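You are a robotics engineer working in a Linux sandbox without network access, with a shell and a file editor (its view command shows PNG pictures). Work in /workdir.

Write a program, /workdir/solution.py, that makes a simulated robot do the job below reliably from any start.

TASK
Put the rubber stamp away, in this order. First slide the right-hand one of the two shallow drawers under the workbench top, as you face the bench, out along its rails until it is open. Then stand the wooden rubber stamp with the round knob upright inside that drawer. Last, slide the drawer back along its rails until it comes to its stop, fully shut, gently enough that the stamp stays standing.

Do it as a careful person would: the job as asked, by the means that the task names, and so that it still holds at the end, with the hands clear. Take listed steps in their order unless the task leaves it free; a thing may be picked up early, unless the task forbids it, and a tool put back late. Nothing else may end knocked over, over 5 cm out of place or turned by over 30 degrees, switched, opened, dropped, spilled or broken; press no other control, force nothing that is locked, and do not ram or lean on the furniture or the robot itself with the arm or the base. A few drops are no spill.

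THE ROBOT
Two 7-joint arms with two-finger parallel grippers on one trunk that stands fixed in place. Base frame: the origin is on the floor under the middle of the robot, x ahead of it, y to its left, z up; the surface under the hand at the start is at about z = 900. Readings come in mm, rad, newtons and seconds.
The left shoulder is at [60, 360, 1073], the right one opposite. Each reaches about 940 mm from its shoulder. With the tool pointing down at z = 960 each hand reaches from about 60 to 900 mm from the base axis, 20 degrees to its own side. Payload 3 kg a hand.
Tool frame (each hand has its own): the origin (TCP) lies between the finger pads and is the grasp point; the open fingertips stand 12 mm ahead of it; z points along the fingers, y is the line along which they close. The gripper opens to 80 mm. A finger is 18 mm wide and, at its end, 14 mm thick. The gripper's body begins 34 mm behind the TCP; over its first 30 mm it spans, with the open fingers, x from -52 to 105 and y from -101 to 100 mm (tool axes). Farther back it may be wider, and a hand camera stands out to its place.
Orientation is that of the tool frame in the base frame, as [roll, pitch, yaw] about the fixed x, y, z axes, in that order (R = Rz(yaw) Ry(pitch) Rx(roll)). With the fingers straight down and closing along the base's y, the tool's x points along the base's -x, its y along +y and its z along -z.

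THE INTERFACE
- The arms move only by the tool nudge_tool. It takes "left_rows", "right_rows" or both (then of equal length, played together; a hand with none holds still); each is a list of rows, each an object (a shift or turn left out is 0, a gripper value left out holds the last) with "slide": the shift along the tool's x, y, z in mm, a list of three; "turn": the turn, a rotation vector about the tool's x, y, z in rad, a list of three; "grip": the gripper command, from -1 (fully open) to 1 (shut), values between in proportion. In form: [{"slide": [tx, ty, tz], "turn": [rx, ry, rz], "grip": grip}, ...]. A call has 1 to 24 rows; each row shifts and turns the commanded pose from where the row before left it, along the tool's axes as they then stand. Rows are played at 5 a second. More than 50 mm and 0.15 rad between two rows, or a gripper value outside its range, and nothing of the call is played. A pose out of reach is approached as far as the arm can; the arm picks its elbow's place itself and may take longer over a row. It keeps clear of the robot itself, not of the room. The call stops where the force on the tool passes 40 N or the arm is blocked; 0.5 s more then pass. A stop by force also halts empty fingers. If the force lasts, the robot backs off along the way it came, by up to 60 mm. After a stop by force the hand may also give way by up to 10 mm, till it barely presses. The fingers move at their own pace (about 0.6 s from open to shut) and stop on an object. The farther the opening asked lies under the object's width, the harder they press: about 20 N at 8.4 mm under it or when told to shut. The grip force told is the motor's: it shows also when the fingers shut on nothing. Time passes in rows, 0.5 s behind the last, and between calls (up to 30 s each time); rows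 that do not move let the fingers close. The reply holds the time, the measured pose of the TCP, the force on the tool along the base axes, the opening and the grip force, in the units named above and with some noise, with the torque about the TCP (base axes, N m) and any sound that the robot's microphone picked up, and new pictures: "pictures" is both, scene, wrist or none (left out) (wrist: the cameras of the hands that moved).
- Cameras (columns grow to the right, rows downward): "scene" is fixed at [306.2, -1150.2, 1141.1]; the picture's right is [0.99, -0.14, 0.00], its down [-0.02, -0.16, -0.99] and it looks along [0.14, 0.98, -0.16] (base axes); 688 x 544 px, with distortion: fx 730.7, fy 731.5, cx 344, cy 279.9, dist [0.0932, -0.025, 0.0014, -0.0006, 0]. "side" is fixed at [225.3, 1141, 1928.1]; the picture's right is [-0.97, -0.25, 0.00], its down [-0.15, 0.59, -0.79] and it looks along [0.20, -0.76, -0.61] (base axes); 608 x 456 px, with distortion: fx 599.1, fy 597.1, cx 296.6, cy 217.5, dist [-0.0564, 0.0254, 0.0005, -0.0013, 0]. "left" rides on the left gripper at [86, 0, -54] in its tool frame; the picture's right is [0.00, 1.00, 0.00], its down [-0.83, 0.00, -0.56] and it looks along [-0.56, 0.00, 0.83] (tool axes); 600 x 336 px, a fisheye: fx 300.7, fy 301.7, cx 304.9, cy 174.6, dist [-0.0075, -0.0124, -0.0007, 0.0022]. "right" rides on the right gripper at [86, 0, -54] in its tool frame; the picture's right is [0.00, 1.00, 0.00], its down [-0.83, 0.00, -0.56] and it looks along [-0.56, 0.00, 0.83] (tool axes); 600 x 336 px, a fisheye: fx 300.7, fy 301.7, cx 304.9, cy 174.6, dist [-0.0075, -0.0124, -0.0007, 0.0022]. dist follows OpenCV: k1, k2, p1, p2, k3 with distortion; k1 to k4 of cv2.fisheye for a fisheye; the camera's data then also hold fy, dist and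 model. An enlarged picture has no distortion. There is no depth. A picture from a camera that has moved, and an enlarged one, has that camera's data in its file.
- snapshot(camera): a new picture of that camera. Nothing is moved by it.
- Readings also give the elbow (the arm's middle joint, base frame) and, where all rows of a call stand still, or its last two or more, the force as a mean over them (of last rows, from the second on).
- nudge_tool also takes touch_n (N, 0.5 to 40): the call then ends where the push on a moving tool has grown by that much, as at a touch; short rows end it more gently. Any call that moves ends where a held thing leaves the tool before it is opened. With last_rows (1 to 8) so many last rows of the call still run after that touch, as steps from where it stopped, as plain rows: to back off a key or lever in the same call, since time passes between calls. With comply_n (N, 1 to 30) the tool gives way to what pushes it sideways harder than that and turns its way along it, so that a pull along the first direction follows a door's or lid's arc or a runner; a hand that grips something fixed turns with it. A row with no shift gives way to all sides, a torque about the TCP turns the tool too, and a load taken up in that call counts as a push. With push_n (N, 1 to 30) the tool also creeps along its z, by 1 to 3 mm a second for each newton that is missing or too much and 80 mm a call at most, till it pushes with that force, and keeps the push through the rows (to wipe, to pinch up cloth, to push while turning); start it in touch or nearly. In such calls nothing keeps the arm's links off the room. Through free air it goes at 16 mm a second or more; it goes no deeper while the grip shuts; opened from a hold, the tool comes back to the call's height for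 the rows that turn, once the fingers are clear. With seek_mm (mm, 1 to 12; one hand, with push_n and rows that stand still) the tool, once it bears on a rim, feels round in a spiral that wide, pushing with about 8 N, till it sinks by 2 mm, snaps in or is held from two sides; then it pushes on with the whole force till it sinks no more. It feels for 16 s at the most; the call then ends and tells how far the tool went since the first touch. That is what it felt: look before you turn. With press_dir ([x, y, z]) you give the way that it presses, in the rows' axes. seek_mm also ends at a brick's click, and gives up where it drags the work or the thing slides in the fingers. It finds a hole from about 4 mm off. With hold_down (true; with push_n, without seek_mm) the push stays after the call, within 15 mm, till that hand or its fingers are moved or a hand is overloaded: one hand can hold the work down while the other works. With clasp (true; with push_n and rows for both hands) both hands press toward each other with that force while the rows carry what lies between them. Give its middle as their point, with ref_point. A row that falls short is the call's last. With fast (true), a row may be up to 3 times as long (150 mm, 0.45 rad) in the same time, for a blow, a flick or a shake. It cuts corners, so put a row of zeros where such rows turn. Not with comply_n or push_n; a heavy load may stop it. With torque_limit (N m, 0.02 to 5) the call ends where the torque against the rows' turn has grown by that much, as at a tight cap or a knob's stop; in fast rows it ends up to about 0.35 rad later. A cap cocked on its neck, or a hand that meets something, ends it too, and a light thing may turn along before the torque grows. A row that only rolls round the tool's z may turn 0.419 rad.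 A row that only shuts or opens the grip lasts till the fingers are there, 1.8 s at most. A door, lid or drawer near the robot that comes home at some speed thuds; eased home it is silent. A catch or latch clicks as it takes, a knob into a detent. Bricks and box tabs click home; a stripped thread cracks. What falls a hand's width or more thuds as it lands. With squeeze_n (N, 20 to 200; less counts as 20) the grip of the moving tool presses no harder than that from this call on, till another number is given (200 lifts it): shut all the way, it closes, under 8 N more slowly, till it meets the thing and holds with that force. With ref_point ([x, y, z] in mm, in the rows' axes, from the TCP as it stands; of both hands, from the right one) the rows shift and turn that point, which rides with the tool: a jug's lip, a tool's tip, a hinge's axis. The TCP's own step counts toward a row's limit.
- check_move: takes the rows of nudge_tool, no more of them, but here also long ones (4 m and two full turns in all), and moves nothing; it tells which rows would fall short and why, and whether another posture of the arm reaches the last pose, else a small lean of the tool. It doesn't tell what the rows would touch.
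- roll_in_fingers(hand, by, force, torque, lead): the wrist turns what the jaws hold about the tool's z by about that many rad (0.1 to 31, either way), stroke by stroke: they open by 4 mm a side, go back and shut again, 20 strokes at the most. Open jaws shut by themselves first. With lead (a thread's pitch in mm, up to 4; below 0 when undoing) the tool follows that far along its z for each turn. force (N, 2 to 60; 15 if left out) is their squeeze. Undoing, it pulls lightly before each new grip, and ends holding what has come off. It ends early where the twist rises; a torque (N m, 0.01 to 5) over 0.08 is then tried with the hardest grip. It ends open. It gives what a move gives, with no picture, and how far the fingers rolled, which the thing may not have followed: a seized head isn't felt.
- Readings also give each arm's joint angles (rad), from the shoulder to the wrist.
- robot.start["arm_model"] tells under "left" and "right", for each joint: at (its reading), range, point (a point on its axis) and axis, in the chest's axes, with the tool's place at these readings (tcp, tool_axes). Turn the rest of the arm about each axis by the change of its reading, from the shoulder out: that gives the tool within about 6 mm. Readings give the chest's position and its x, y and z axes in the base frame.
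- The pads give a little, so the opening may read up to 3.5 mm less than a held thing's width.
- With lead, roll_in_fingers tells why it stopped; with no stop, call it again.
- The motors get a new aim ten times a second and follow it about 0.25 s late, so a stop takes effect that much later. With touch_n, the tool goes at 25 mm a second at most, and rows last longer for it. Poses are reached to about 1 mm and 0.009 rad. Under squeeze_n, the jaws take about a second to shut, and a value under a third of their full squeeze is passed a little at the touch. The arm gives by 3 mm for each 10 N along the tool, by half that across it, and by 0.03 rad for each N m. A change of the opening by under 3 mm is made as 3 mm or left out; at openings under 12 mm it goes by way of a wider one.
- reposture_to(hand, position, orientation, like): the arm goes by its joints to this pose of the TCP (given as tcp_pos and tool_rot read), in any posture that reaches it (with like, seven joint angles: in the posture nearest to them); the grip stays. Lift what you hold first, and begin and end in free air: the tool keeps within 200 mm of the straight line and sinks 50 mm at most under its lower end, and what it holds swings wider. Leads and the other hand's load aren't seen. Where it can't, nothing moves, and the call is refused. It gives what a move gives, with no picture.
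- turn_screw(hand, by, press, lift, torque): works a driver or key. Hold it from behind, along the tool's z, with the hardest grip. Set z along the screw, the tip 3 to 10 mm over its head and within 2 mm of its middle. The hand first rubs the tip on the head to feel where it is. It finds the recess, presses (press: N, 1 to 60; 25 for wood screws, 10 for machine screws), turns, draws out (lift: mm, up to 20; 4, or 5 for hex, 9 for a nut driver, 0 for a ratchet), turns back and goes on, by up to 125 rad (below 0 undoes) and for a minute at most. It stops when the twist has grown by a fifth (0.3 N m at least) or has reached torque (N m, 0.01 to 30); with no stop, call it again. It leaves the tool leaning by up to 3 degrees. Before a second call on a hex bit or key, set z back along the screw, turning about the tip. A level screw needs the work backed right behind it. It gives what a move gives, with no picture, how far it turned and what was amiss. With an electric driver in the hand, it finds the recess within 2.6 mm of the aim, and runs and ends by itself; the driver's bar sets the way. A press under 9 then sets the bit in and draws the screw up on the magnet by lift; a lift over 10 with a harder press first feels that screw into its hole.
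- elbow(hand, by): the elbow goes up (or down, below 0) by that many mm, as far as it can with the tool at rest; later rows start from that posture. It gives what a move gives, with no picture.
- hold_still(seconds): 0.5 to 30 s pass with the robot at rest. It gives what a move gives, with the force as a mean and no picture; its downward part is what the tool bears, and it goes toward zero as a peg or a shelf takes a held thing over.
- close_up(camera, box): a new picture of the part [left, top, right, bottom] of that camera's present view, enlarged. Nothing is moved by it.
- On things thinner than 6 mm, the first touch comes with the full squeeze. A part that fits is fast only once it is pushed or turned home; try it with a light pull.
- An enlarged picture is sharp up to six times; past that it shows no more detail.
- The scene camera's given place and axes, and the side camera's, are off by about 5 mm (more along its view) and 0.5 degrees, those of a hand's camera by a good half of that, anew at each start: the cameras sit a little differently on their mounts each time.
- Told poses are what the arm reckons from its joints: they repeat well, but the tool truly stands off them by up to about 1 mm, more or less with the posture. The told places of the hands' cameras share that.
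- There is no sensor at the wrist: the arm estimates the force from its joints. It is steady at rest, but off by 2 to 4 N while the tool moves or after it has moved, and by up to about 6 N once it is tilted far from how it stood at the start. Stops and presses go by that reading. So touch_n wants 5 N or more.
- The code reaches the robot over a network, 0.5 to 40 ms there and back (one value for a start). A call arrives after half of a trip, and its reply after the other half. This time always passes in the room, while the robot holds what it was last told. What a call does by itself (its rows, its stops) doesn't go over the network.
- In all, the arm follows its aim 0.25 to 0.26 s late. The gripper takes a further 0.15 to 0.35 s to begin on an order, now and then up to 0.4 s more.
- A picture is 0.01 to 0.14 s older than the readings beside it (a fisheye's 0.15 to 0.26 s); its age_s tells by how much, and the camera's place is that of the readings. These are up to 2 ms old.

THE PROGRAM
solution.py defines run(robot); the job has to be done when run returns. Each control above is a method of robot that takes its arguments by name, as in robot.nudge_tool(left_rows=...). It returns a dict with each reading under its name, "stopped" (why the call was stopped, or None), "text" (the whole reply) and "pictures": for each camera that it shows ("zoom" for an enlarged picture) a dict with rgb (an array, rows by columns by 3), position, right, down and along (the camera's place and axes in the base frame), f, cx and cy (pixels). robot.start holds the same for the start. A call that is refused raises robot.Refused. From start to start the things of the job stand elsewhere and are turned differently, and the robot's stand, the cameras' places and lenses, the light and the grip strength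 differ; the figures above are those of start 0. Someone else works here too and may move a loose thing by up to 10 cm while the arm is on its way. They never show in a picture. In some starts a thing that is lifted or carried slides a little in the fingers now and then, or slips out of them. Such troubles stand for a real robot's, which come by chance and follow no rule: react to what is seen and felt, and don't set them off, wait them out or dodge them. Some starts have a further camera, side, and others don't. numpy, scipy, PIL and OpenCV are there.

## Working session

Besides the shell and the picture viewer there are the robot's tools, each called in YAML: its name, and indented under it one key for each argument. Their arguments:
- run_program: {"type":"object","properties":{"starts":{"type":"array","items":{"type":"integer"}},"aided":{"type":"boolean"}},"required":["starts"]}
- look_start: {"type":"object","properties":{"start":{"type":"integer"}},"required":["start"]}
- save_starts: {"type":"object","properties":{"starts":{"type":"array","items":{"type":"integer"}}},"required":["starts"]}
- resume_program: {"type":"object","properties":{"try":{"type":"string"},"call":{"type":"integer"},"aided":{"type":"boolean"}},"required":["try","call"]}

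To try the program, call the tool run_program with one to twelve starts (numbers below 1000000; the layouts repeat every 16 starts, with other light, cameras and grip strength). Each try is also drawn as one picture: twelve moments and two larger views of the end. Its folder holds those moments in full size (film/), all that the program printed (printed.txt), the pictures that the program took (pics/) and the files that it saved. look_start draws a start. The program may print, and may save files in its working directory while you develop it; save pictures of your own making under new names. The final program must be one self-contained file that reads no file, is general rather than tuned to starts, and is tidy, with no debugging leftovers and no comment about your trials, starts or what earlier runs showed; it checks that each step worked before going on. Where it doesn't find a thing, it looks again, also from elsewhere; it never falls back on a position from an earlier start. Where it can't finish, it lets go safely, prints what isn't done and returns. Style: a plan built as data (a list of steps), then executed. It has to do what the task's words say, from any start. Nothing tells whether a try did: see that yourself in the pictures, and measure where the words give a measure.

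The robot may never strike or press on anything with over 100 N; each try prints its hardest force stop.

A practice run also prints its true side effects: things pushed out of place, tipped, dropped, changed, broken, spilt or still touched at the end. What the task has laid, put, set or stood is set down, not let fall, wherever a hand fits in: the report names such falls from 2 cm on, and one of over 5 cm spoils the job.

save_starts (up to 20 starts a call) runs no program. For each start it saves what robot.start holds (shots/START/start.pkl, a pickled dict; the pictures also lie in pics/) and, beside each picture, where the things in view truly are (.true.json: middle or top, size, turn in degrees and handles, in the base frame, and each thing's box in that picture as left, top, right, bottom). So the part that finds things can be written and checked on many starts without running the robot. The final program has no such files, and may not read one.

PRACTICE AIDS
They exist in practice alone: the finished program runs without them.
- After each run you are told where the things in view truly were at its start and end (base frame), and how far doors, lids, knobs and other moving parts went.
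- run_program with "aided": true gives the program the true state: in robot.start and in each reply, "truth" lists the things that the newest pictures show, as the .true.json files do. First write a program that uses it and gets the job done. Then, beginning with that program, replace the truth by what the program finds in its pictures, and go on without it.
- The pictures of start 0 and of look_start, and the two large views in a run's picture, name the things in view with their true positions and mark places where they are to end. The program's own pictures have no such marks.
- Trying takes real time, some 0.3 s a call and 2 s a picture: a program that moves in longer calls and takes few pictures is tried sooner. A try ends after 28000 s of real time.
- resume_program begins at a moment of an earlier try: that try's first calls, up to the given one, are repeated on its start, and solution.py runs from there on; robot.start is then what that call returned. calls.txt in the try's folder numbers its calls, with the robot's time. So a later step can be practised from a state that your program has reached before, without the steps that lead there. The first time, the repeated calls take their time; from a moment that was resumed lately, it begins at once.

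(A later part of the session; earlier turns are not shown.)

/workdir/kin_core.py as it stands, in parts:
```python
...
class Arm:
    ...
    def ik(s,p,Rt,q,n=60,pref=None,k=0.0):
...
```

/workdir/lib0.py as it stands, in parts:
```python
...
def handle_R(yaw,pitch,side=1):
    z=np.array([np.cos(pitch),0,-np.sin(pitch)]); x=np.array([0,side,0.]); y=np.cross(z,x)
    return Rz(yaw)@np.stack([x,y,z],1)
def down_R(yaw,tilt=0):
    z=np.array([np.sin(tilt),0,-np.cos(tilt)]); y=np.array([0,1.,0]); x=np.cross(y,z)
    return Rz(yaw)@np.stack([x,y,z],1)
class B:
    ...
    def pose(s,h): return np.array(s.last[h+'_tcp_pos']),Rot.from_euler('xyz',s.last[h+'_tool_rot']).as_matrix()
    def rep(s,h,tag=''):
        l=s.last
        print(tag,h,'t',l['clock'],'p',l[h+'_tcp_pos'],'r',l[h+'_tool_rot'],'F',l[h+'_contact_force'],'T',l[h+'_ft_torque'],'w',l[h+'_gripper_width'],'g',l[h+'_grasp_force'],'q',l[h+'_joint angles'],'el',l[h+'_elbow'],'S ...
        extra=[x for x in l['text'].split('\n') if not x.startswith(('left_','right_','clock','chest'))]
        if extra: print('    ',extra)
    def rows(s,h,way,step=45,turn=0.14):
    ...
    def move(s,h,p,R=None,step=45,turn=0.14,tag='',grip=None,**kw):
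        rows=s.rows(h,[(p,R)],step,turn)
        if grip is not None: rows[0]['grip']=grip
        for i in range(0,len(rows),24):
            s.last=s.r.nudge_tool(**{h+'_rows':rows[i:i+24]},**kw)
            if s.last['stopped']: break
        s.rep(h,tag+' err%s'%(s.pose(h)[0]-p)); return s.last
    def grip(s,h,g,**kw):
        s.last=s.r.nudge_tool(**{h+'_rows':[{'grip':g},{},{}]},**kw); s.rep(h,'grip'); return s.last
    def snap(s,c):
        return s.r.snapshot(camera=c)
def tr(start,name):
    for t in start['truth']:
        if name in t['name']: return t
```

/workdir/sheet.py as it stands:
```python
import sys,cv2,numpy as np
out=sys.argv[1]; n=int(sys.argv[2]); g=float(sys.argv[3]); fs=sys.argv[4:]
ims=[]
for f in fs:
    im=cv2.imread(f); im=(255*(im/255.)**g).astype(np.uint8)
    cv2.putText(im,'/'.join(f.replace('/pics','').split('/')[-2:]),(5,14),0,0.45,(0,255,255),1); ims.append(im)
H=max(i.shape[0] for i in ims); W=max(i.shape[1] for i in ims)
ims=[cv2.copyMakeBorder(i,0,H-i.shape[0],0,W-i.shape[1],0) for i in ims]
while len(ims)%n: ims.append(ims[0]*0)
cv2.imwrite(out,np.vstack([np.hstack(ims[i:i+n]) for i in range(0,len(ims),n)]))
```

View /workdir/v/a.jpg

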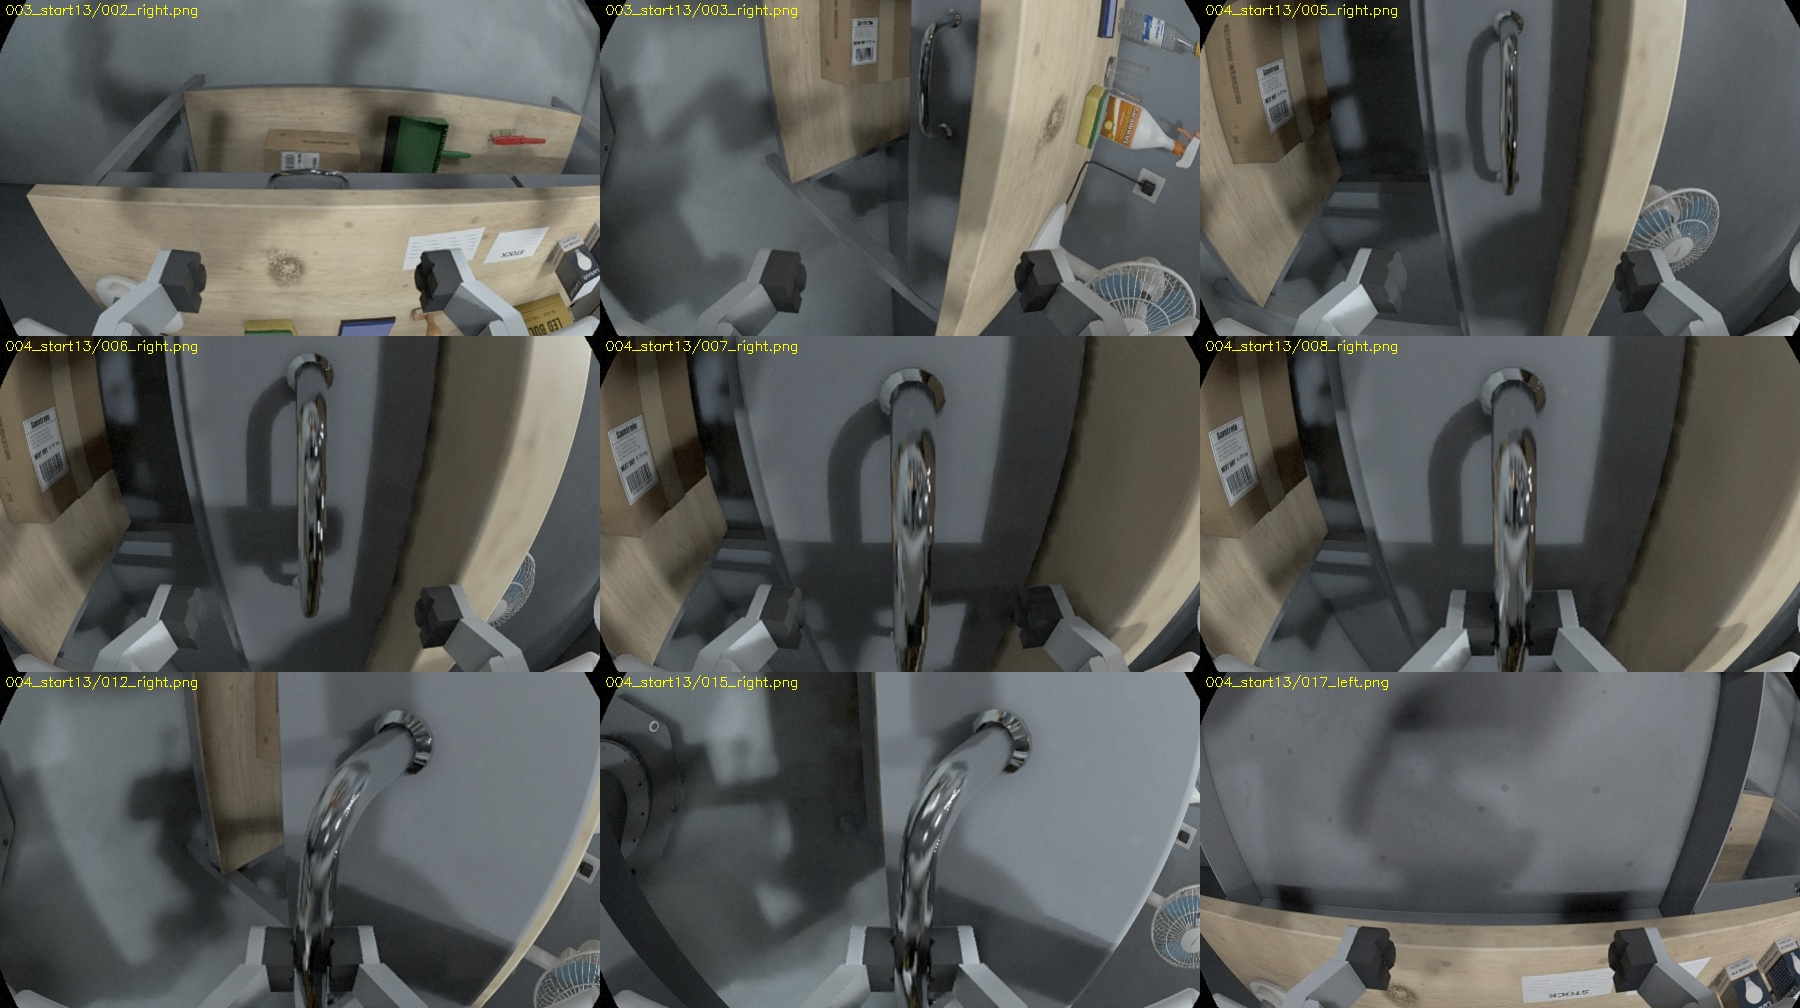

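```bash
cd /workdir; python3 - <<'E'
s=open('lib0.py').read()
s=s.replace("""        extra=[x for x in l['text'].split('\\n') if not x.startswith(('left_','right_','clock','chest'))]""","""        extra=[x for x in l['text'].split('\\n') if not x.startswith(('left_','right_','clock','chest','stopped')) and 'joints allow' not in x]""")
s=s.replace("""    def grip(s""","""    def shift(s,h,d,R=None,**kw):
        return s.move(h,s.pose(h)[0]+d,R,**kw)
    def repost(s,h,p,R,q):
        s.last=s.r.reposture_to(hand=h,position=list(map(float,p)),orientation=Rot.from_matrix(R).as_euler('xyz').tolist(),like=list(map(float,q))); s.rep(h,'repost')
    def grip(s""")
s=s.replace("'el',l[h+'_elbow'],'STOP',l['stopped'])","'STOP',(l['stopped'] or '')[:90])")
open('lib0.py','w').write(s)
E
cat > body.py <<'E'
def run(robot):
    b=B(robot); a=Arm(robot.start,'right')
    d=tr(robot.start,'drawer'); h=np.array(d['handles'][0]); out=np.array(d['axis']); out/=np.linalg.norm(out); yaw=np.arctan2(-out[1],-out[0])
    b.move('left',[400,480,1200])
    b.move('right',h+out*170+[0,0,330],down_R(yaw))
    p=h+out*140+[0,0,150]; R=handle_R(yaw,np.radians(30))
    q,e1,e2=a.ik(p,R,[1.1,1,-0.5,1.8,-2,1,-1.6],n=200,k=0.15); print(q)
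    b.repost('right',p,R,q)
    b.move('right',h+out*40,handle_R(yaw,0),grip=1,pictures='wrist')
    b.move('right',h,step=3,touch_n=6)
    b.shift('right',out*8); b.grip('right',-0.3)
    b.move('right',h-out*3,step=10,touch_n=8)
    b.grip('right',1)
    for i in range(7): b.shift('right',out*2.5,step=3)
    b.shift('right',out*90,step=10,comply_n=8)
    b.shift('right',out*60,handle_R(yaw,np.radians(48)),step=10,turn=0.1,comply_n=8)
    for i in range(8):
        r=b.shift('right',out*40,step=8,touch_n=10)
        if r['stopped'] or 'out of reach' in r['text']: break
    b.snap('side'); b.snap('scene'); b.snap('right')
    b.shift('right',-out*10,step=5)
    s=(b.pose('right')[0]-h)@out
    b.shift('right',-out*(s-170),step=15,comply_n=8)
    b.shift('right',-out*60,handle_R(yaw,0),step=10,turn=0.1,comply_n=8)
    s=(b.pose('right')[0]-h)@out
    b.shift('right',-out*(s-25),step=10,comply_n=8)
    for i in range(12):
        b.shift('right',-out*3,step=3)
        if np.array(b.last['right_contact_force'])@out>25: break
    b.grip('right',-1)
    b.shift('right',out*80)
E
cat kin_core.py lib0.py body.py > solution.py
```

```text
(no output)
```

run_program:
  starts: [15,6]
  aided: true

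```text
start 15: the program ran to its end; ended at 56 s after 41 calls; force stops 0; side effects: none; picture: runs/005_start15/film.png
truly, at the start (base frame, mm): right dispatch bench drawer middle [662.0, -533.0, 778.0], slid to 0.0 (shut 0.0, open 415.0); rubber stamp middle [486.0, -561.0, 939.0], turned 123.0 degrees; stock card middle [734.0, -310.0, 900.0], turned -130.0 degrees; stock card middle [854.0, -204.0, 900.0], turned -135.0 degrees; desk fan vanes middle [446.0, -828.0, 1165.0], turned to 0.0 degrees (shut 0.0, open 180.0)
truly, at the end (base frame, mm): right dispatch bench drawer middle [662.0, -533.0, 778.0], slid to 0.0 (shut 0.0, open 415.0); rubber stamp middle [486.0, -561.0, 939.0], turned 123.0 degrees; stock card middle [734.0, -310.0, 900.0], turned -130.0 degrees; ink pad middle [769.0, -472.0, 907.0], turned -135.0 degrees; ink pad lid middle [821.0, -524.0, 902.0], turned to 180.0 degrees (shut 0.0, open 180.0); sponge middle [699.0, -670.0, 916.0]; stock card middle [854.0, -204.0, 900.0], turned -135.0 degrees
truly, parts that move: right dispatch bench drawer slides from 0 (shut) to 415 (open) mm: 0 at the start, 0 to 244.3 on the way, 0 at the end; desk fan vanes turns from 0 (shut) to 180 (open) degrees: 0 at the start, 0 to 0 on the way, 0 at the end; ink pad lid turns from 0 (shut) to 180 (open) degrees: 180 at the start, 180 to 180 on the way, 180 at the end; desk fan speed dial turns from 0 (shut) to 120 (open) degrees: 0 at the start, 0 to 0 on the way, 0 at the end
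3, -0.11, 0.5] w 11.3 g 38.6 q [0.506, 0.663, -0.126, 2.496, -1.955, 1.497, -1.529] STOP 
 err[ 0.78 -0.38 -0.1 ] right t 44.0 p [520.7, -391.2, 798.2] r [1.578, 0.0, 0.789] F [-4.5, 3.0, -3.1] T [0.25, -0.22, 0.52] w 11.3 g 39.3 q [0.501, 0.665, -0.133, 2.492, -1.963, 1.492, -1.531] STOP 
 err[ 1.78 -1.98  0.1 ] right t 44.9 p [524.6, -395.3, 798.3] r [1.578, 0.0, 0.789] F [-1.5, 1.7, -7.0] T [0.04, -0.23, 0.53] w 11.3 g 38.9 q [0.496, 0.667, -0.14, 2.485, -1.976, 1.487, -1.532] STOP 
 err[ 1.18 -1.28  0.  ] right t 45.8 p [527.9, -398.7, 798.3] r [1.578, 0.0, 0.787] F [0.5, -1.6, -8.9] T [0.1, -0.03, 0.71] w 11.3 g 38.9 q [0.49, 0.668, -0.147, 2.48, -1.986, 1.482, -1.534] STOP 
 err[ 1.48 -1.38  0.1 ] right t 46.7 p [531.5, -402.2, 798.4] r [1.578, 0.0, 0.787] F [4.3, -4.7, -9.8] T [0.11, -0.14, 0.93] w 11.3 g 38.8 q [0.485, 0.67, -0.154, 2.473, -1.995, 1.477, -1.534] STOP 
 err[-1.42  1.32  0.1 ] right t 47.7 p [532.2, -403.0, 798.5] r [1.578, 0.0, 0.787] F [1.8, -2.2, -9.3] T [-0.12, -0.33, 0.71] w 11.3 g 38.8 q [0.483, 0.672, -0.155, 2.471, -1.998, 1.475, -1.536] STOP 
 err[-1.62  1.62 -0.1 ] right t 48.6 p [532.7, -403.5, 798.4] r [1.578, 0.0, 0.787] F [-2.7, -0.3, -4.4] T [0.0, -0.14, 0.82] w 11.3 g 39.3 q [0.482, 0.672, -0.155, 2.47, -2.0, 1.475, -1.536] STOP 
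     ['heard: click']
 err[-1.32  1.72 -0.1 ] right t 49.5 p [533.5, -403.9, 798.3] r [1.578, 0.0, 0.787] F [-7.3, 2.5, -3.2] T [-0.07, -0.31, 0.65] w 11.3 g 39.0 q [0.482, 0.674, -0.157, 2.47, -2.002, 1.473, -1.536] STOP 
 err[-2.02  2.02  0.  ] right t 50.4 p [533.6, -404.0, 798.3] r [1.578, 0.0, 0.787] F [-12.3, 7.6, -1.7] T [-0.1, -0.36, 0.66] w 11.3 g 38.6 q [0.482, 0.674, -0.157, 2.468, -2.002, 1.473, -1.536] STOP 
 err[-2.12  2.12  0.  ] right t 51.4 p [533.6, -404.0, 798.3] r [1.578, 0.0, 0.787] F [-18.3, 11.1, -0.3] T [-0.01, -0.27, 0.66] w 11.3 g 38.9 q [0.482, 0.674, -0.159, 2.468, -2.002, 1.471, -1.536] STOP 
 err[-2.12  2.12  0.  ] right t 52.3 p [533.6, -404.0, 798.3] r [1.578, 0.0, 0.787] F [-24.8, 15.0, 0.4] T [-0.02, -0.3, 0.62] w 11.3 g 39.5 q [0.482, 0.674, -0.159, 2.468, -2.004, 1.47, -1.536] STOP 
grip right t 55.1 p [533.7, -404.0, 798.4] r [1.578, 0.0, 0.787] F [-3.5, -0.3, -0.4] T [0.02, -0.23, 0.75] w 80.0 g 0.0 q [0.482, 0.672, -0.159, 2.47, -2.002, 1.471, -1.536] STOP 
 err[ 7.77 -8.77  1.4 ] right t 56.0 p [484.9, -356.2, 799.8] r [1.579, 0.0, 0.787] F [-3.1, -2.8, -1.7] T [0.18, -0.22, 0.8] w 80.0 g 0.1 q [0.567, 0.644, -0.061, 2.543, -1.843, 1.539, -1.518] STOP

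start 6: the program ran to its end; ended at 65 s after 46 calls; force stops 0; side effects: none; picture: runs/005_start6/film.png
truly, at the start (base frame, mm): right dispatch bench drawer middle [745.0, 141.0, 778.0], slid to 0.0 (shut 0.0, open 415.0); rubber stamp middle [704.0, 122.0, 939.0], turned -122.0 degrees; desk fan vanes middle [801.0, -220.0, 1165.0], turned to 0.0 degrees (shut 0.0, open 180.0); desk fan middle [843.0, -220.0, 1099.0], turned -90.0 degrees; desk fan speed dial middle [773.0, -220.0, 947.0], turned to 0.0 degrees (shut 0.0, open 120.0); stock card middle [648.0, 510.0, 900.0], turned -90.0 degrees; stock card middle [638.0, 350.0, 900.0], turned -85.0 degrees; boxed bulb middle [678.0, 670.0, 957.0], turned -77.0 degrees; sponge middle [868.0, 70.0, 916.0]; boxed bulb middle [648.0, 780.0, 957.0], turned -90.0 degrees; ink pad middle [832.0, 210.0, 907.0], turned -90.0 degrees; front open carton flap middle [853.0, 700.0, 1078.0], turned to 135.0 degrees (shut 0.0, open 150.0)
truly, at the end (base frame, mm): right dispatch bench drawer middle [745.0, 141.0, 778.0], slid to 0.0 (shut 0.0, open 415.0); rubber stamp middle [704.0, 122.0, 939.0], turned -122.0 degrees; stock card middle [638.0, 350.0, 900.0], turned -85.0 degrees; ink pad middle [832.0, 210.0, 907.0], turned -90.0 degrees; stock card middle [648.0, 510.0, 900.0], turned -90.0 degrees; sponge middle [868.0, 70.0, 916.0]; boxed bulb middle [678.0, 670.0, 957.0], turned -77.0 degrees; ink pad lid middle [904.0, 210.0, 902.0], turned to 180.0 degrees (shut 0.0, open 180.0)
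truly, parts that move: right dispatch bench drawer slides from 0 (shut) to 415 (open) mm: 0 at the start, 0 to 415 on the way, 0 at the end; desk fan vanes turns from 0 (shut) to 180 (open) degrees: 0 at the start, 0 to 0 on the way, 0 at the end; desk fan speed dial turns from 0 (shut) to 120 (open) degrees: 0 at the start, 0 to 0 on the way, 0 at the end; front open carton flap turns from 0 (shut) to 150 (open) degrees: 135 at the start, 135 to 135 on the way, 135 at the end; ink pad lid turns from 0 (shut) to 180 (open) degrees: 180 at the start, 180 to 180 on the way, 180 at the end
.7, 1.3] T [-0.13, 0.2, -0.18] w 11.2 g 34.7 q [1.079, 0.948, -0.047, 1.747, -2.03, 1.323, -1.946] STOP 
 err[ 1.4  0.1 -0.3] right t 54.6 p [548.2, 141.4, 798.0] r [1.572, -0.004, 1.567] F [-1.9, 2.1, -0.1] T [-0.19, 0.28, -0.03] w 11.2 g 35.4 q [1.075, 0.951, -0.051, 1.738, -2.033, 1.318, -1.95] STOP 
 err[2.2 0.2 0.3] right t 55.3 p [553.4, 141.6, 798.3] r [1.572, -0.004, 1.567] F [4.2, 3.9, -2.6] T [-0.11, 0.27, 0.07] w 11.2 g 35.3 q [1.07, 0.956, -0.054, 1.728, -2.039, 1.309, -1.951] STOP 
 err[ 1.9 -0.1 -0.2] right t 56.0 p [558.3, 141.5, 798.1] r [1.572, -0.004, 1.567] F [6.8, 6.5, -3.1] T [-0.18, 0.35, -0.07] w 11.2 g 34.8 q [1.063, 0.962, -0.056, 1.717, -2.042, 1.302, -1.955] STOP 
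 err[ 1.1 -0.2  0.2] right t 56.7 p [562.4, 141.3, 798.3] r [1.572, -0.004, 1.565] F [8.5, 7.1, -2.6] T [-0.21, 0.46, -0.05] w 11.2 g 35.2 q [1.059, 0.967, -0.059, 1.707, -2.044, 1.299, -1.957] STOP 
 err[-2.8  0.   0. ] right t 57.4 p [562.6, 141.3, 798.3] r [1.572, -0.004, 1.565] F [2.9, 4.7, -1.2] T [-0.2, 0.45, -0.1] w 11.2 g 35.1 q [1.059, 0.967, -0.059, 1.707, -2.044, 1.297, -1.958] STOP 
     ['heard: click']
 err[-2.2 -0.1 -0.1] right t 58.1 p [563.4, 141.2, 798.2] r [1.572, -0.004, 1.565] F [-2.0, 3.9, 0.0] T [-0.28, 0.45, -0.22] w 11.2 g 34.9 q [1.059, 0.969, -0.059, 1.703, -2.046, 1.295, -1.958] STOP 
 err[-2.8  0.   0. ] right t 58.8 p [563.6, 141.2, 798.2] r [1.572, -0.004, 1.565] F [-7.7, 0.6, 2.5] T [-0.22, 0.46, -0.17] w 11.2 g 34.9 q [1.059, 0.969, -0.061, 1.703, -2.046, 1.293, -1.958] STOP 
 err[-3.  0.  0.] right t 59.5 p [563.6, 141.2, 798.2] r [1.572, -0.004, 1.567] F [-15.1, -3.7, 3.2] T [-0.24, 0.45, -0.19] w 11.2 g 35.4 q [1.059, 0.969, -0.061, 1.702, -2.046, 1.293, -1.958] STOP 
 err[-2.9  0.   0. ] right t 60.2 p [563.7, 141.2, 798.2] r [1.572, -0.003, 1.569] F [-21.3, -5.6, 3.3] T [-0.22, 0.44, -0.11] w 11.2 g 35.2 q [1.059, 0.969, -0.063, 1.703, -2.049, 1.29, -1.957] STOP 
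 err[-3.   0.  -0.1] right t 61.0 p [563.7, 141.2, 798.1] r [1.574, -0.003, 1.572] F [-28.0, -9.5, 4.6] T [-0.23, 0.42, -0.06] w 11.2 g 34.9 q [1.058, 0.967, -0.063, 1.703, -2.051, 1.286, -1.955] STOP 
grip right t 63.9 p [563.2, 141.2, 798.0] r [1.573, -0.004, 1.573] F [-0.1, 3.2, 2.5] T [-0.09, 0.41, -0.24] w 80.0 g 0.1 q [1.061, 0.967, -0.065, 1.707, -2.049, 1.29, -1.953] STOP 
 err[12.6  0.5  1.4] right t 65.0 p [495.8, 141.7, 799.4] r [1.567, -0.014, 1.568] F [0.6, 1.0, 2.0] T [0.07, 0.28, -0.23] w 80.0 g 0.1 q [1.143, 0.906, -0.026, 1.84, -1.976, 1.393, -1.911] STOP
```

```bash
cd /workdir; for s in 15 6; do sed -e 's/ T \[[^]]*\]//' -e 's/ right t/ t/' runs/005_start$s/printed.txt | head -36 | cut -c1-230; echo; done
```

```text
 err[-0.2  0.6 -0.8] left t 3.4 p [399.8, 480.6, 1199.2] r [-3.138, 0.002, 3.141] F [0.6, -0.4, 1.4] w 80.0 g 0.1 q [0.234, -0.705, -0.421, 2.328, -0.265, 1.477, -0.07] STOP 
 err[-0.39 -0.11 -0.7 ] t 5.1 p [413.4, -284.9, 1127.3] r [-3.138, -0.002, 2.35] F [-0.7, 0.1, 0.2] w 80.0 g 0.0 q [-0.173, -0.654, 0.319, 2.508, 0.199, 1.272, 0.815] STOP 
[ 0.55 -0.27 -0.08  2.87 -1.55  0.99 -2.21]
repost t 9.9 p [434.4, -306.0, 947.8] r [2.093, 0.002, 0.785] F [0.0, -1.7, 0.4] w 80.0 g 0.0 q [0.496, -0.267, -0.028, 2.869, -1.545, 0.976, -2.206] STOP 
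 err[ 0.38  0.42 -0.5 ] t 11.4 p [506.1, -376.3, 797.5] r [1.569, -0.002, 0.785] F [-3.4, -1.7, 0.1] w 0.0 g 30.8 q [0.524, 0.665, -0.096, 2.508, -1.911, 1.527, -1.522] STOP 
 err[-12.6  13.8   0. ] t 13.9 p [521.4, -391.2, 798.0] r [1.573, 0.0, 0.787] F [-2.8, -1.3, -0.4] w 0.0 g 29.9 q [0.499, 0.67, -0.129, 2.487, -1.96, 1.499, -1.531] STOP stopped in row 10 (right hand): the force on the tool change
 err[-0.14 -0.26 -0.1 ] t 14.6 p [515.6, -385.8, 797.9] r [1.573, 0.0, 0.787] F [-1.6, -1.4, -0.6] w 0.0 g 31.0 q [0.51, 0.667, -0.119, 2.496, -1.944, 1.508, -1.527] STOP 
grip t 16.4 p [515.6, -386.0, 797.9] r [1.573, 0.0, 0.787] F [-1.8, -1.2, -0.8] w 51.5 g 0.1 q [0.51, 0.667, -0.119, 2.496, -1.944, 1.508, -1.527] STOP 
 err[-0.22  0.62  0.  ] t 18.1 p [535.9, -406.5, 798.0] r [1.573, 0.0, 0.787] F [-2.5, -1.2, -0.6] w 51.5 g 0.0 q [0.478, 0.679, -0.161, 2.463, -2.007, 1.475, -1.534] STOP 
grip t 19.8 p [536.5, -407.1, 798.4] r [1.571, 0.0, 0.787] F [-1.3, -3.1, 0.4] w 11.2 g 39.7 q [0.476, 0.679, -0.162, 2.461, -2.009, 1.477, -1.534] STOP 
 err[ 1.57 -1.57  0.  ] t 20.5 p [536.3, -406.9, 798.4] r [1.571, 0.0, 0.787] F [2.9, -5.5, -0.1] w 11.2 g 38.8 q [0.478, 0.679, -0.162, 2.463, -2.009, 1.477, -1.534] STOP 
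 err[ 1.47 -1.37 -0.1 ] t 21.2 p [536.0, -406.5, 798.3] r [1.571, 0.0, 0.787] F [6.9, -6.9, -0.1] w 11.2 g 39.2 q [0.478, 0.679, -0.161, 2.463, -2.007, 1.478, -1.534] STOP 
 err[ 1.17 -1.17  0.  ] t 21.9 p [535.4, -405.9, 798.3] r [1.571, 0.0, 0.787] F [10.7, -8.9, -0.2] w 11.2 g 38.9 q [0.48, 0.677, -0.159, 2.464, -2.004, 1.478, -1.534] STOP 
 err[ 1.37 -1.37  0.  ] t 22.7 p [535.0, -405.5, 798.3] r [1.571, 0.0, 0.787] F [12.6, -12.3, -0.7] w 11.2 g 38.9 q [0.48, 0.677, -0.159, 2.466, -2.002, 1.48, -1.534] STOP 
 err[-0.53  0.43 -0.1 ] t 23.4 p [532.7, -403.3, 798.2] r [1.571, 0.0, 0.786] F [11.4, -11.5, -1.3] w 11.2 g 38.7 q [0.485, 0.677, -0.155, 2.468, -1.995, 1.484, -1.534] STOP 
 err[-1.13  1.33  0.3 ] t 24.1 p [529.8, -400.2, 798.5] r [1.569, 0.0, 0.785] F [9.5, -8.4, 0.1] w 11.2 g 39.0 q [0.489, 0.675, -0.148, 2.473, -1.984, 1.489, -1.532] STOP 
 err[-0.73  0.43 -0.2 ] t 24.9 p [527.3, -398.0, 798.3] r [1.569, 0.0, 0.785] F [8.8, -8.3, -0.6] w 11.2 g 38.7 q [0.494, 0.674, -0.145, 2.477, -1.977, 1.491, -1.532] STOP 
 err[-2.46  2.56  0.  ] t 27.2 p [461.2, -331.8, 798.3] r [1.571, 0.0, 0.783] F [2.1, -0.7, 0.3] w 11.2 g 39.1 q [0.607, 0.649, -0.003, 2.555, -1.749, 1.581, -1.508] STOP 
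 err[ 0.73 -0.73  0.8 ] t 29.5 p [419.5, -290.1, 799.1] r [2.405, -0.021, 0.779] F [5.1, -0.9, -0.3] w 11.7 g 39.0 q [0.344, 0.197, 0.007, 2.733, -1.784, 0.668, -1.852] STOP 
 err[ 0.28 -0.08  0.1 ] t 31.6 p [391.5, -261.9, 799.2] r [2.407, -0.018, 0.775] F [4.5, -1.8, -1.8] w 11.6 g 38.7 q [0.403, 0.175, 0.07, 2.772, -1.67, 0.705, -1.838] STOP 
 err[-0.32  0.72 -0.1 ] t 33.8 p [362.9, -232.9, 799.1] r [2.408, -0.017, 0.775] F [6.8, 0.6, 1.4] w 11.6 g 39.2 q [0.469, 0.161, 0.141, 2.798, -1.552, 0.74, -1.824] STOP 
 err[ 26.38 -26.58   0.2 ] t 34.8 p [361.0, -231.2, 799.3] r [2.407, -0.017, 0.772] F [2.5, -0.1, 1.4] w 11.6 g 39.1 q [0.473, 0.161, 0.147, 2.798, -1.541, 0.745, -1.82] STOP stopped in row 2 (right hand): the force on the tool ch
 err[-1.57  1.27 -0.1 ] t 35.8 p [366.5, -237.0, 799.2] r [2.407, -0.017, 0.773] F [0.0, 5.7, -1.7] w 11.6 g 38.5 q [0.459, 0.162, 0.133, 2.794, -1.567, 0.737, -1.824] STOP 
 err[ 0.36 -0.36  0.  ] t 37.4 p [414.4, -284.9, 799.2] r [2.41, -0.021, 0.778] F [-4.3, 2.8, 0.9] w 11.6 g 39.2 q [0.347, 0.19, 0.021, 2.742, -1.766, 0.668, -1.85] STOP 
 err[-0.73  0.63 -0.7 ] t 39.8 p [456.1, -326.7, 798.5] r [1.578, -0.002, 0.787] F [-5.2, 2.9, -1.1] w 11.3 g 39.2 q [0.606, 0.644, 0.017, 2.564, -1.74, 1.585, -1.506] STOP 
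 err[-0.22  0.12 -0.1 ] t 42.1 p [516.3, -387.0, 798.4] r [1.578, 0.0, 0.787] F [-4.0, 1.1, -3.0] w 11.3 g 38.8 q [0.508, 0.661, -0.122, 2.499, -1.95, 1.499, -1.529] STOP 
 err[-0.62  0.42 -0.1 ] t 43.0 p [517.8, -388.7, 798.3] r [1.578, 0.0, 0.789] F [-4.0, 3.2, -2.2] w 11.3 g 38.6 q [0.506, 0.663, -0.126, 2.496, -1.955, 1.497, -1.529] STOP 
 err[ 0.78 -0.38 -0.1 ] t 44.0 p [520.7, -391.2, 798.2] r [1.578, 0.0, 0.789] F [-4.5, 3.0, -3.1] w 11.3 g 39.3 q [0.501, 0.665, -0.133, 2.492, -1.963, 1.492, -1.531] STOP 
 err[ 1.78 -1.98  0.1 ] t 44.9 p [524.6, -395.3, 798.3] r [1.578, 0.0, 0.789] F [-1.5, 1.7, -7.0] w 11.3 g 38.9 q [0.496, 0.667, -0.14, 2.485, -1.976, 1.487, -1.532] STOP 
 err[ 1.18 -1.28  0.  ] t 45.8 p [527.9, -398.7, 798.3] r [1.578, 0.0, 0.787] F [0.5, -1.6, -8.9] w 11.3 g 38.9 q [0.49, 0.668, -0.147, 2.48, -1.986, 1.482, -1.534] STOP 
 err[ 1.48 -1.38  0.1 ] t 46.7 p [531.5, -402.2, 798.4] r [1.578, 0.0, 0.787] F [4.3, -4.7, -9.8] w 11.3 g 38.8 q [0.485, 0.67, -0.154, 2.473, -1.995, 1.477, -1.534] STOP 
 err[-1.42  1.32  0.1 ] t 47.7 p [532.2, -403.0, 798.5] r [1.578, 0.0, 0.787] F [1.8, -2.2, -9.3] w 11.3 g 38.8 q [0.483, 0.672, -0.155, 2.471, -1.998, 1.475, -1.536] STOP 
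 err[-1.62  1.62 -0.1 ] t 48.6 p [532.7, -403.5, 798.4] r [1.578, 0.0, 0.787] F [-2.7, -0.3, -4.4] w 11.3 g 39.3 q [0.482, 0.672, -0.155, 2.47, -2.0, 1.475, -1.536] STOP 
     ['heard: click']
 err[-1.32  1.72 -0.1 ] t 49.5 p [533.5, -403.9, 798.3] r [1.578, 0.0, 0.787] F [-7.3, 2.5, -3.2] w 11.3 g 39.0 q [0.482, 0.674, -0.157, 2.47, -2.002, 1.473, -1.536] STOP 
 err[-2.02  2.02  0.  ] t 50.4 p [533.6, -404.0, 798.3] r [1.578, 0.0, 0.787] F [-12.3, 7.6, -1.7] w 11.3 g 38.6 q [0.482, 0.674, -0.157, 2.468, -2.002, 1.473, -1.536] STOP 

 err[ 0.3  0.  -0.4] left t 1.9 p [400.3, 480.0, 1199.6] r [-3.141, 0.0, 3.142] F [0.5, 0.1, 0.6] w 80.0 g 0.1 q [-0.218, -0.632, -0.091, 2.335, -0.054, 1.436, -0.284] STOP 
 err[-0.5 -1.   0.2] t 4.0 p [393.5, 140.0, 1128.2] r [-3.14, 0.002, 3.14] F [-0.6, 1.3, 0.6] w 80.0 g 0.0 q [0.675, 0.136, 0.328, 1.756, -0.049, 1.258, 1.018] STOP 
[ 0.98  0.32  0.14  2.13 -1.57  0.93 -2.4 ]
repost t 9.3 p [424.0, 141.4, 948.1] r [2.094, 0.002, 1.572] F [0.4, 2.4, 1.7] w 80.0 g 0.0 q [0.969, 0.325, 0.155, 2.129, -1.569, 0.93, -2.398] STOP 
 err[-0.4 -0.6  0.2] t 10.8 p [523.6, 140.4, 798.2] r [1.569, -0.005, 1.569] F [-0.1, 0.6, 0.0] w 0.0 g 27.2 q [1.084, 0.927, -0.016, 1.794, -2.025, 1.368, -1.937] STOP 
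 err[-19.1  -0.6  -0.4] t 13.3 p [544.9, 140.4, 797.6] r [1.573, -0.003, 1.571] F [0.1, 2.7, 1.5] w 0.0 g 27.5 q [1.063, 0.948, -0.031, 1.751, -2.046, 1.332, -1.948] STOP stopped in row 10 (right hand): the force on the tool chang
 err[-0.1  0.1 -0.1] t 14.0 p [536.8, 140.5, 797.5] r [1.573, -0.003, 1.573] F [-1.0, 0.5, 3.1] w 0.0 g 27.3 q [1.072, 0.939, -0.028, 1.768, -2.039, 1.342, -1.943] STOP 
grip t 15.7 p [536.8, 140.5, 797.3] r [1.573, -0.003, 1.573] F [-1.1, 0.2, 3.2] w 51.6 g 0.0 q [1.072, 0.939, -0.028, 1.768, -2.039, 1.342, -1.943] STOP 
 err[-0.2  0.2  0.7] t 17.4 p [566.8, 141.2, 798.7] r [1.573, -0.003, 1.571] F [0.1, 0.4, 0.7] w 51.6 g 0.1 q [1.042, 0.969, -0.049, 1.702, -2.063, 1.295, -1.96] STOP 
grip t 19.1 p [566.7, 141.3, 798.4] r [1.571, -0.002, 1.573] F [0.1, 1.5, 0.4] w 11.2 g 35.3 q [1.042, 0.97, -0.049, 1.7, -2.065, 1.297, -1.96] STOP 
 err[2.5 0.  0. ] t 19.9 p [566.7, 141.3, 798.4] r [1.571, -0.002, 1.573] F [4.5, 3.3, 0.3] w 11.2 g 34.9 q [1.042, 0.969, -0.049, 1.702, -2.065, 1.297, -1.96] STOP 
 err[ 2.   0.  -0.3] t 20.6 p [566.2, 141.3, 798.1] r [1.571, -0.002, 1.573] F [10.1, 4.6, 0.6] w 11.2 g 34.4 q [1.044, 0.969, -0.049, 1.702, -2.063, 1.297, -1.958] STOP 
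 err[1.8 0.1 0. ] t 21.3 p [565.5, 141.4, 798.1] r [1.571, -0.002, 1.571] F [13.9, 7.3, 1.5] w 11.2 g 35.3 q [1.045, 0.967, -0.049, 1.703, -2.061, 1.3, -1.958] STOP 
 err[ 2.  -0.2  0.1] t 22.0 p [565.0, 141.2, 798.2] r [1.571, -0.002, 1.571] F [16.9, 9.9, 0.7] w 11.2 g 34.9 q [1.045, 0.967, -0.049, 1.705, -2.059, 1.3, -1.958] STOP 
 err[ 0.8 -0.1  0.2] t 22.7 p [563.3, 141.1, 798.4] r [1.569, -0.002, 1.569] F [19.6, 11.2, 1.6] w 11.2 g 35.2 q [1.049, 0.965, -0.047, 1.709, -2.058, 1.304, -1.958] STOP 
 err[-1.9  0.1 -0.1] t 23.4 p [558.9, 141.2, 798.3] r [1.569, -0.002, 1.569] F [16.1, 7.2, 2.4] w 11.2 g 35.0 q [1.054, 0.962, -0.045, 1.719, -2.053, 1.311, -1.957] STOP 
 err[-1.1  0.   0. ] t 24.1 p [555.3, 141.2, 798.3] r [1.569, -0.002, 1.569] F [12.5, 8.0, 0.7] w 11.2 g 34.5 q [1.058, 0.958, -0.044, 1.726, -2.049, 1.316, -1.955] STOP 
 err[-4.  0.  0.] t 26.4 p [461.3, 141.2, 798.3] r [1.569, -0.002, 1.571] F [4.6, 2.0, 1.8] w 11.2 g 35.3 q [1.166, 0.881, 0.016, 1.897, -1.948, 1.445, -1.911] STOP 
 err[0.7 0.5 0.7] t 28.8 p [402.0, 141.7, 799.0] r [2.407, -0.01, 1.562] F [5.2, 3.8, 0.8] w 11.6 g 35.7 q [0.857, 0.604, 0.216, 2.04, -1.534, 0.724, -2.349] STOP 
 err[-0.1 -0.1  0. ] t 30.9 p [361.9, 141.6, 799.0] r [2.409, -0.009, 1.557] F [6.4, 5.9, 0.7] w 11.6 g 35.0 q [0.895, 0.574, 0.248, 2.096, -1.51, 0.766, -2.302] STOP 
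 err[ 0.7 -0.2  0.2] t 33.0 p [322.6, 141.4, 799.2] r [2.41, -0.009, 1.557] F [4.9, 4.0, 1.1] w 11.6 g 35.1 q [0.935, 0.55, 0.279, 2.143, -1.482, 0.806, -2.257] STOP 
 err[-1.   0.   0.1] t 35.1 p [281.6, 141.4, 799.3] r [2.41, -0.009, 1.557] F [5.5, 8.5, 1.0] w 11.6 g 34.9 q [0.979, 0.531, 0.316, 2.182, -1.449, 0.848, -2.215] STOP 
 err[ 1.1 -0.3  0. ] t 37.2 p [242.7, 141.1, 799.3] r [2.41, -0.007, 1.557] F [6.6, 7.7, -0.6] w 11.6 g 35.1 q [1.021, 0.52, 0.354, 2.208, -1.41, 0.892, -2.176] STOP 
 err[-0.9  0.   0. ] t 39.3 p [201.8, 141.1, 799.3] r [2.41, -0.009, 1.557] F [5.4, 7.4, 0.8] w 11.6 g 35.0 q [1.068, 0.517, 0.394, 2.224, -1.367, 0.937, -2.14] STOP 
 err[ 0.3 -0.2  0.1] t 41.4 p [162.1, 140.9, 799.4] r [2.409, -0.009, 1.557] F [6.3, 7.7, -0.4] w 11.6 g 34.6 q [1.114, 0.52, 0.435, 2.227, -1.321, 0.984, -2.105] STOP 
 err[25.3  0.3 -0.1] t 43.1 p [147.4, 141.2, 799.3] r [2.408, -0.011, 1.555] F [0.2, 5.3, -0.5] w 11.6 g 34.6 q [1.131, 0.524, 0.449, 2.225, -1.306, 1.002, -2.091] STOP stopped in row 4 (right hand): the force on the tool changed 
 err[-3.1 -0.2  0.2] t 44.1 p [154.3, 141.0, 799.5] r [2.412, -0.012, 1.559] F [-4.5, 5.4, 0.7] w 11.6 g 34.8 q [1.121, 0.52, 0.443, 2.229, -1.316, 0.99, -2.098] STOP 
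 err[ 0.8  0.5 -0.2] t 47.8 p [394.8, 141.5, 799.3] r [2.414, -0.007, 1.564] F [-6.2, -2.4, 1.3] w 11.6 g 35.1 q [0.846, 0.6, 0.237, 2.051, -1.531, 0.733, -2.351] STOP 
 err[ 0.1 -0.1 -1. ] t 50.1 p [454.9, 141.4, 798.3] r [1.571, -0.007, 1.569] F [-4.2, -1.1, 0.5] w 11.2 g 35.1 q [1.168, 0.878, 0.026, 1.904, -1.939, 1.456, -1.906] STOP 
 err[-1.  -0.1 -0.2] t 52.4 p [538.0, 141.3, 798.1] r [1.572, -0.004, 1.565] F [-4.1, 0.3, 2.4] w 11.2 g 35.1 q [1.086, 0.942, -0.042, 1.759, -2.025, 1.333, -1.944] STOP 
 err[-0.5  0.2  0.3] t 53.1 p [540.5, 141.5, 798.4] r [1.572, -0.004, 1.567] F [-4.3, 1.6, 1.7] w 11.2 g 35.2 q [1.082, 0.944, -0.045, 1.754, -2.026, 1.33, -1.944] STOP 
 err[ 0.3 -0.2 -0.1] t 53.9 p [543.8, 141.3, 798.3] r [1.572, -0.004, 1.567] F [-5.1, 0.7, 1.3] w 11.2 g 34.7 q [1.079, 0.948, -0.047, 1.747, -2.03, 1.323, -1.946] STOP 
 err[ 1.4  0.1 -0.3] t 54.6 p [548.2, 141.4, 798.0] r [1.572, -0.004, 1.567] F [-1.9, 2.1, -0.1] w 11.2 g 35.4 q [1.075, 0.951, -0.051, 1.738, -2.033, 1.318, -1.95] STOP 
 err[2.2 0.2 0.3] t 55.3 p [553.4, 141.6, 798.3] r [1.572, -0.004, 1.567] F [4.2, 3.9, -2.6] w 11.2 g 35.3 q [1.07, 0.956, -0.054, 1.728, -2.039, 1.309, -1.951] STOP 
 err[ 1.9 -0.1 -0.2] t 56.0 p [558.3, 141.5, 798.1] r [1.572, -0.004, 1.567] F [6.8, 6.5, -3.1] w 11.2 g 34.8 q [1.063, 0.962, -0.056, 1.717, -2.042, 1.302, -1.955] STOP 
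 err[ 1.1 -0.2  0.2] t 56.7 p [562.4, 141.3, 798.3] r [1.572, -0.004, 1.565] F [8.5, 7.1, -2.6] w 11.2 g 35.2 q [1.059, 0.967, -0.059, 1.707, -2.044, 1.299, -1.957] STOP 
```

View /workdir/runs/005_start15/film.png

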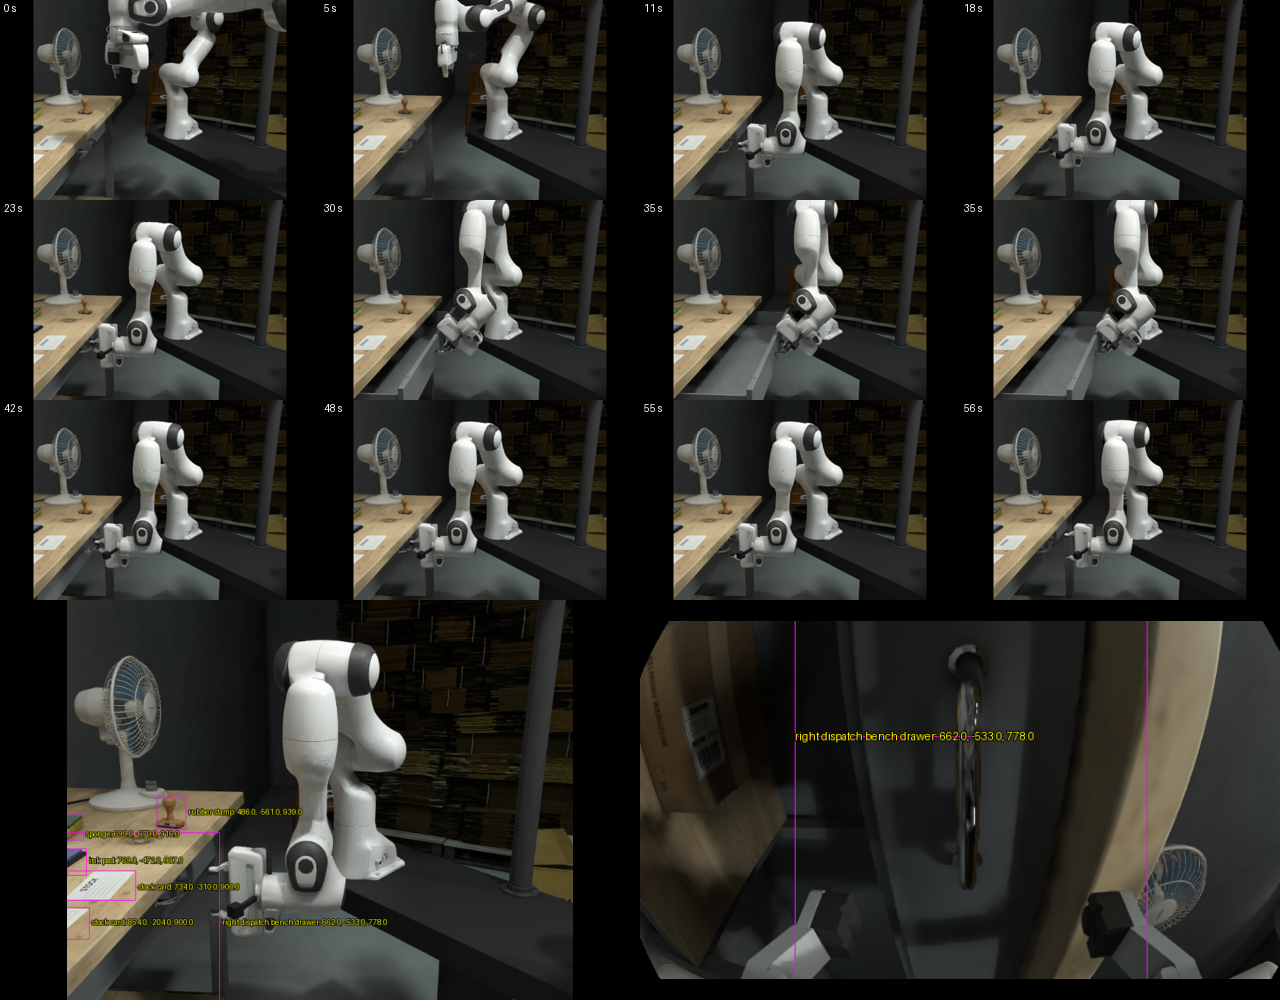

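```bash
cd /workdir; ls runs/005_start15/pics/*.png; python3 -c "
import cv2,glob,numpy as np
f=sorted(glob.glob('runs/005_start15/pics/*_side.png'))[-1]; g=sorted(glob.glob('runs/005_start15/pics/*_scene.png'))[-1]
f2=sorted(glob.glob('runs/005_start6/pics/*_side.png'))[-1]; g2=sorted(glob.glob('runs/005_start6/pics/*_scene.png'))[-1]
import os; os.system(f'python3 sheet.py v/a.jpg 2 0.55 {f} {g} {f2} {g2}')"
```

```text
runs/005_start15/pics/000_left.png
runs/005_start15/pics/000_right.png
runs/005_start15/pics/000_scene.png
runs/005_start15/pics/000_side.png
runs/005_start15/pics/005_right.png
runs/005_start15/pics/028_side.png
runs/005_start15/pics/029_scene.png
runs/005_start15/pics/030_right.png
```

View /workdir/v/a.jpg

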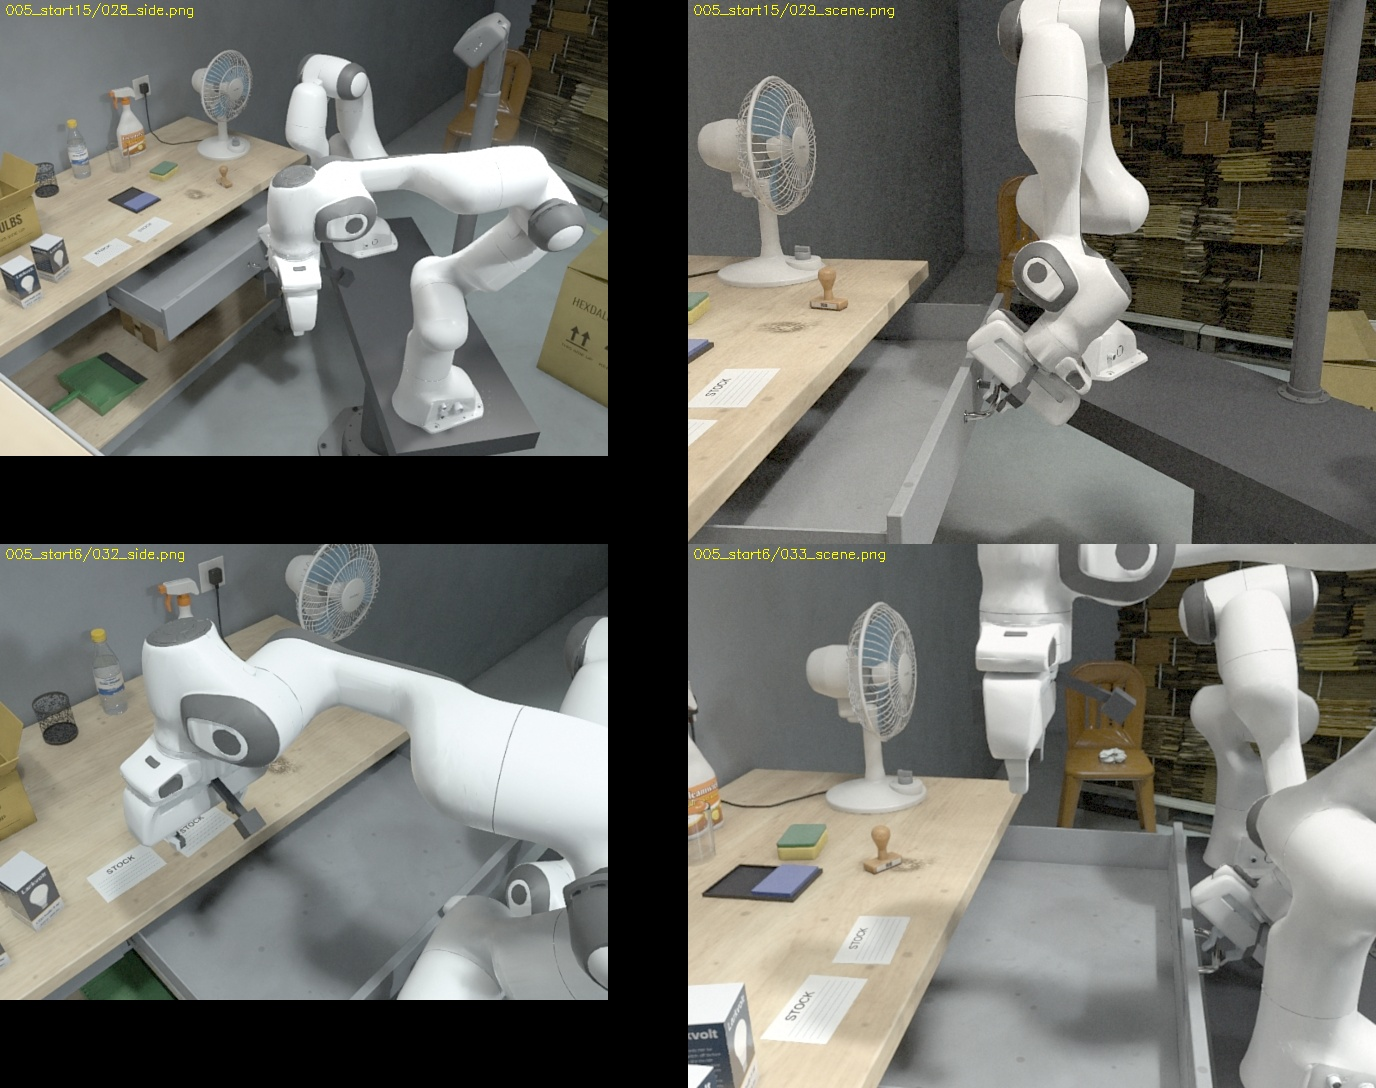

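```bash
cd /workdir; cat > body.py <<'E'
def run(robot):
    b=B(robot)
    s=tr(robot.start,'stamp'); c=np.array(s['centre']); k=np.array(s['handles'][0])
    b.move('left',[400,480,1200])
    b.move('right',k+[-150,0,150],down_R(0),pictures='wrist')
    b.move('right',k+[-170,0,10],down_R(0,np.radians(25)),pictures='wrist')
    robot.close_up(camera='right',box=[200,130,410,300])
    b.move('right',k+[-170,0,150],down_R(0))
    b.move('right',k+[0,0,120],down_R(0),pictures='wrist')
    b.move('right',k+[0,0,50],down_R(0),pictures='wrist')
    b.move('right',k+[0,0,-3],down_R(0),step=15,pictures='wrist')
    b.grip('right',1,pictures='wrist')
    b.shift('right',[0,0,40],step=10,pictures='both')
    b.shift('right',[0,0,-45],step=4,touch_n=6,pictures='wrist')
    b.grip('right',-1)
    b.shift('right',[0,0,80],pictures='wrist')
E
cat kin_core.py lib0.py body.py > solution.py
```

```text
(no output)
```

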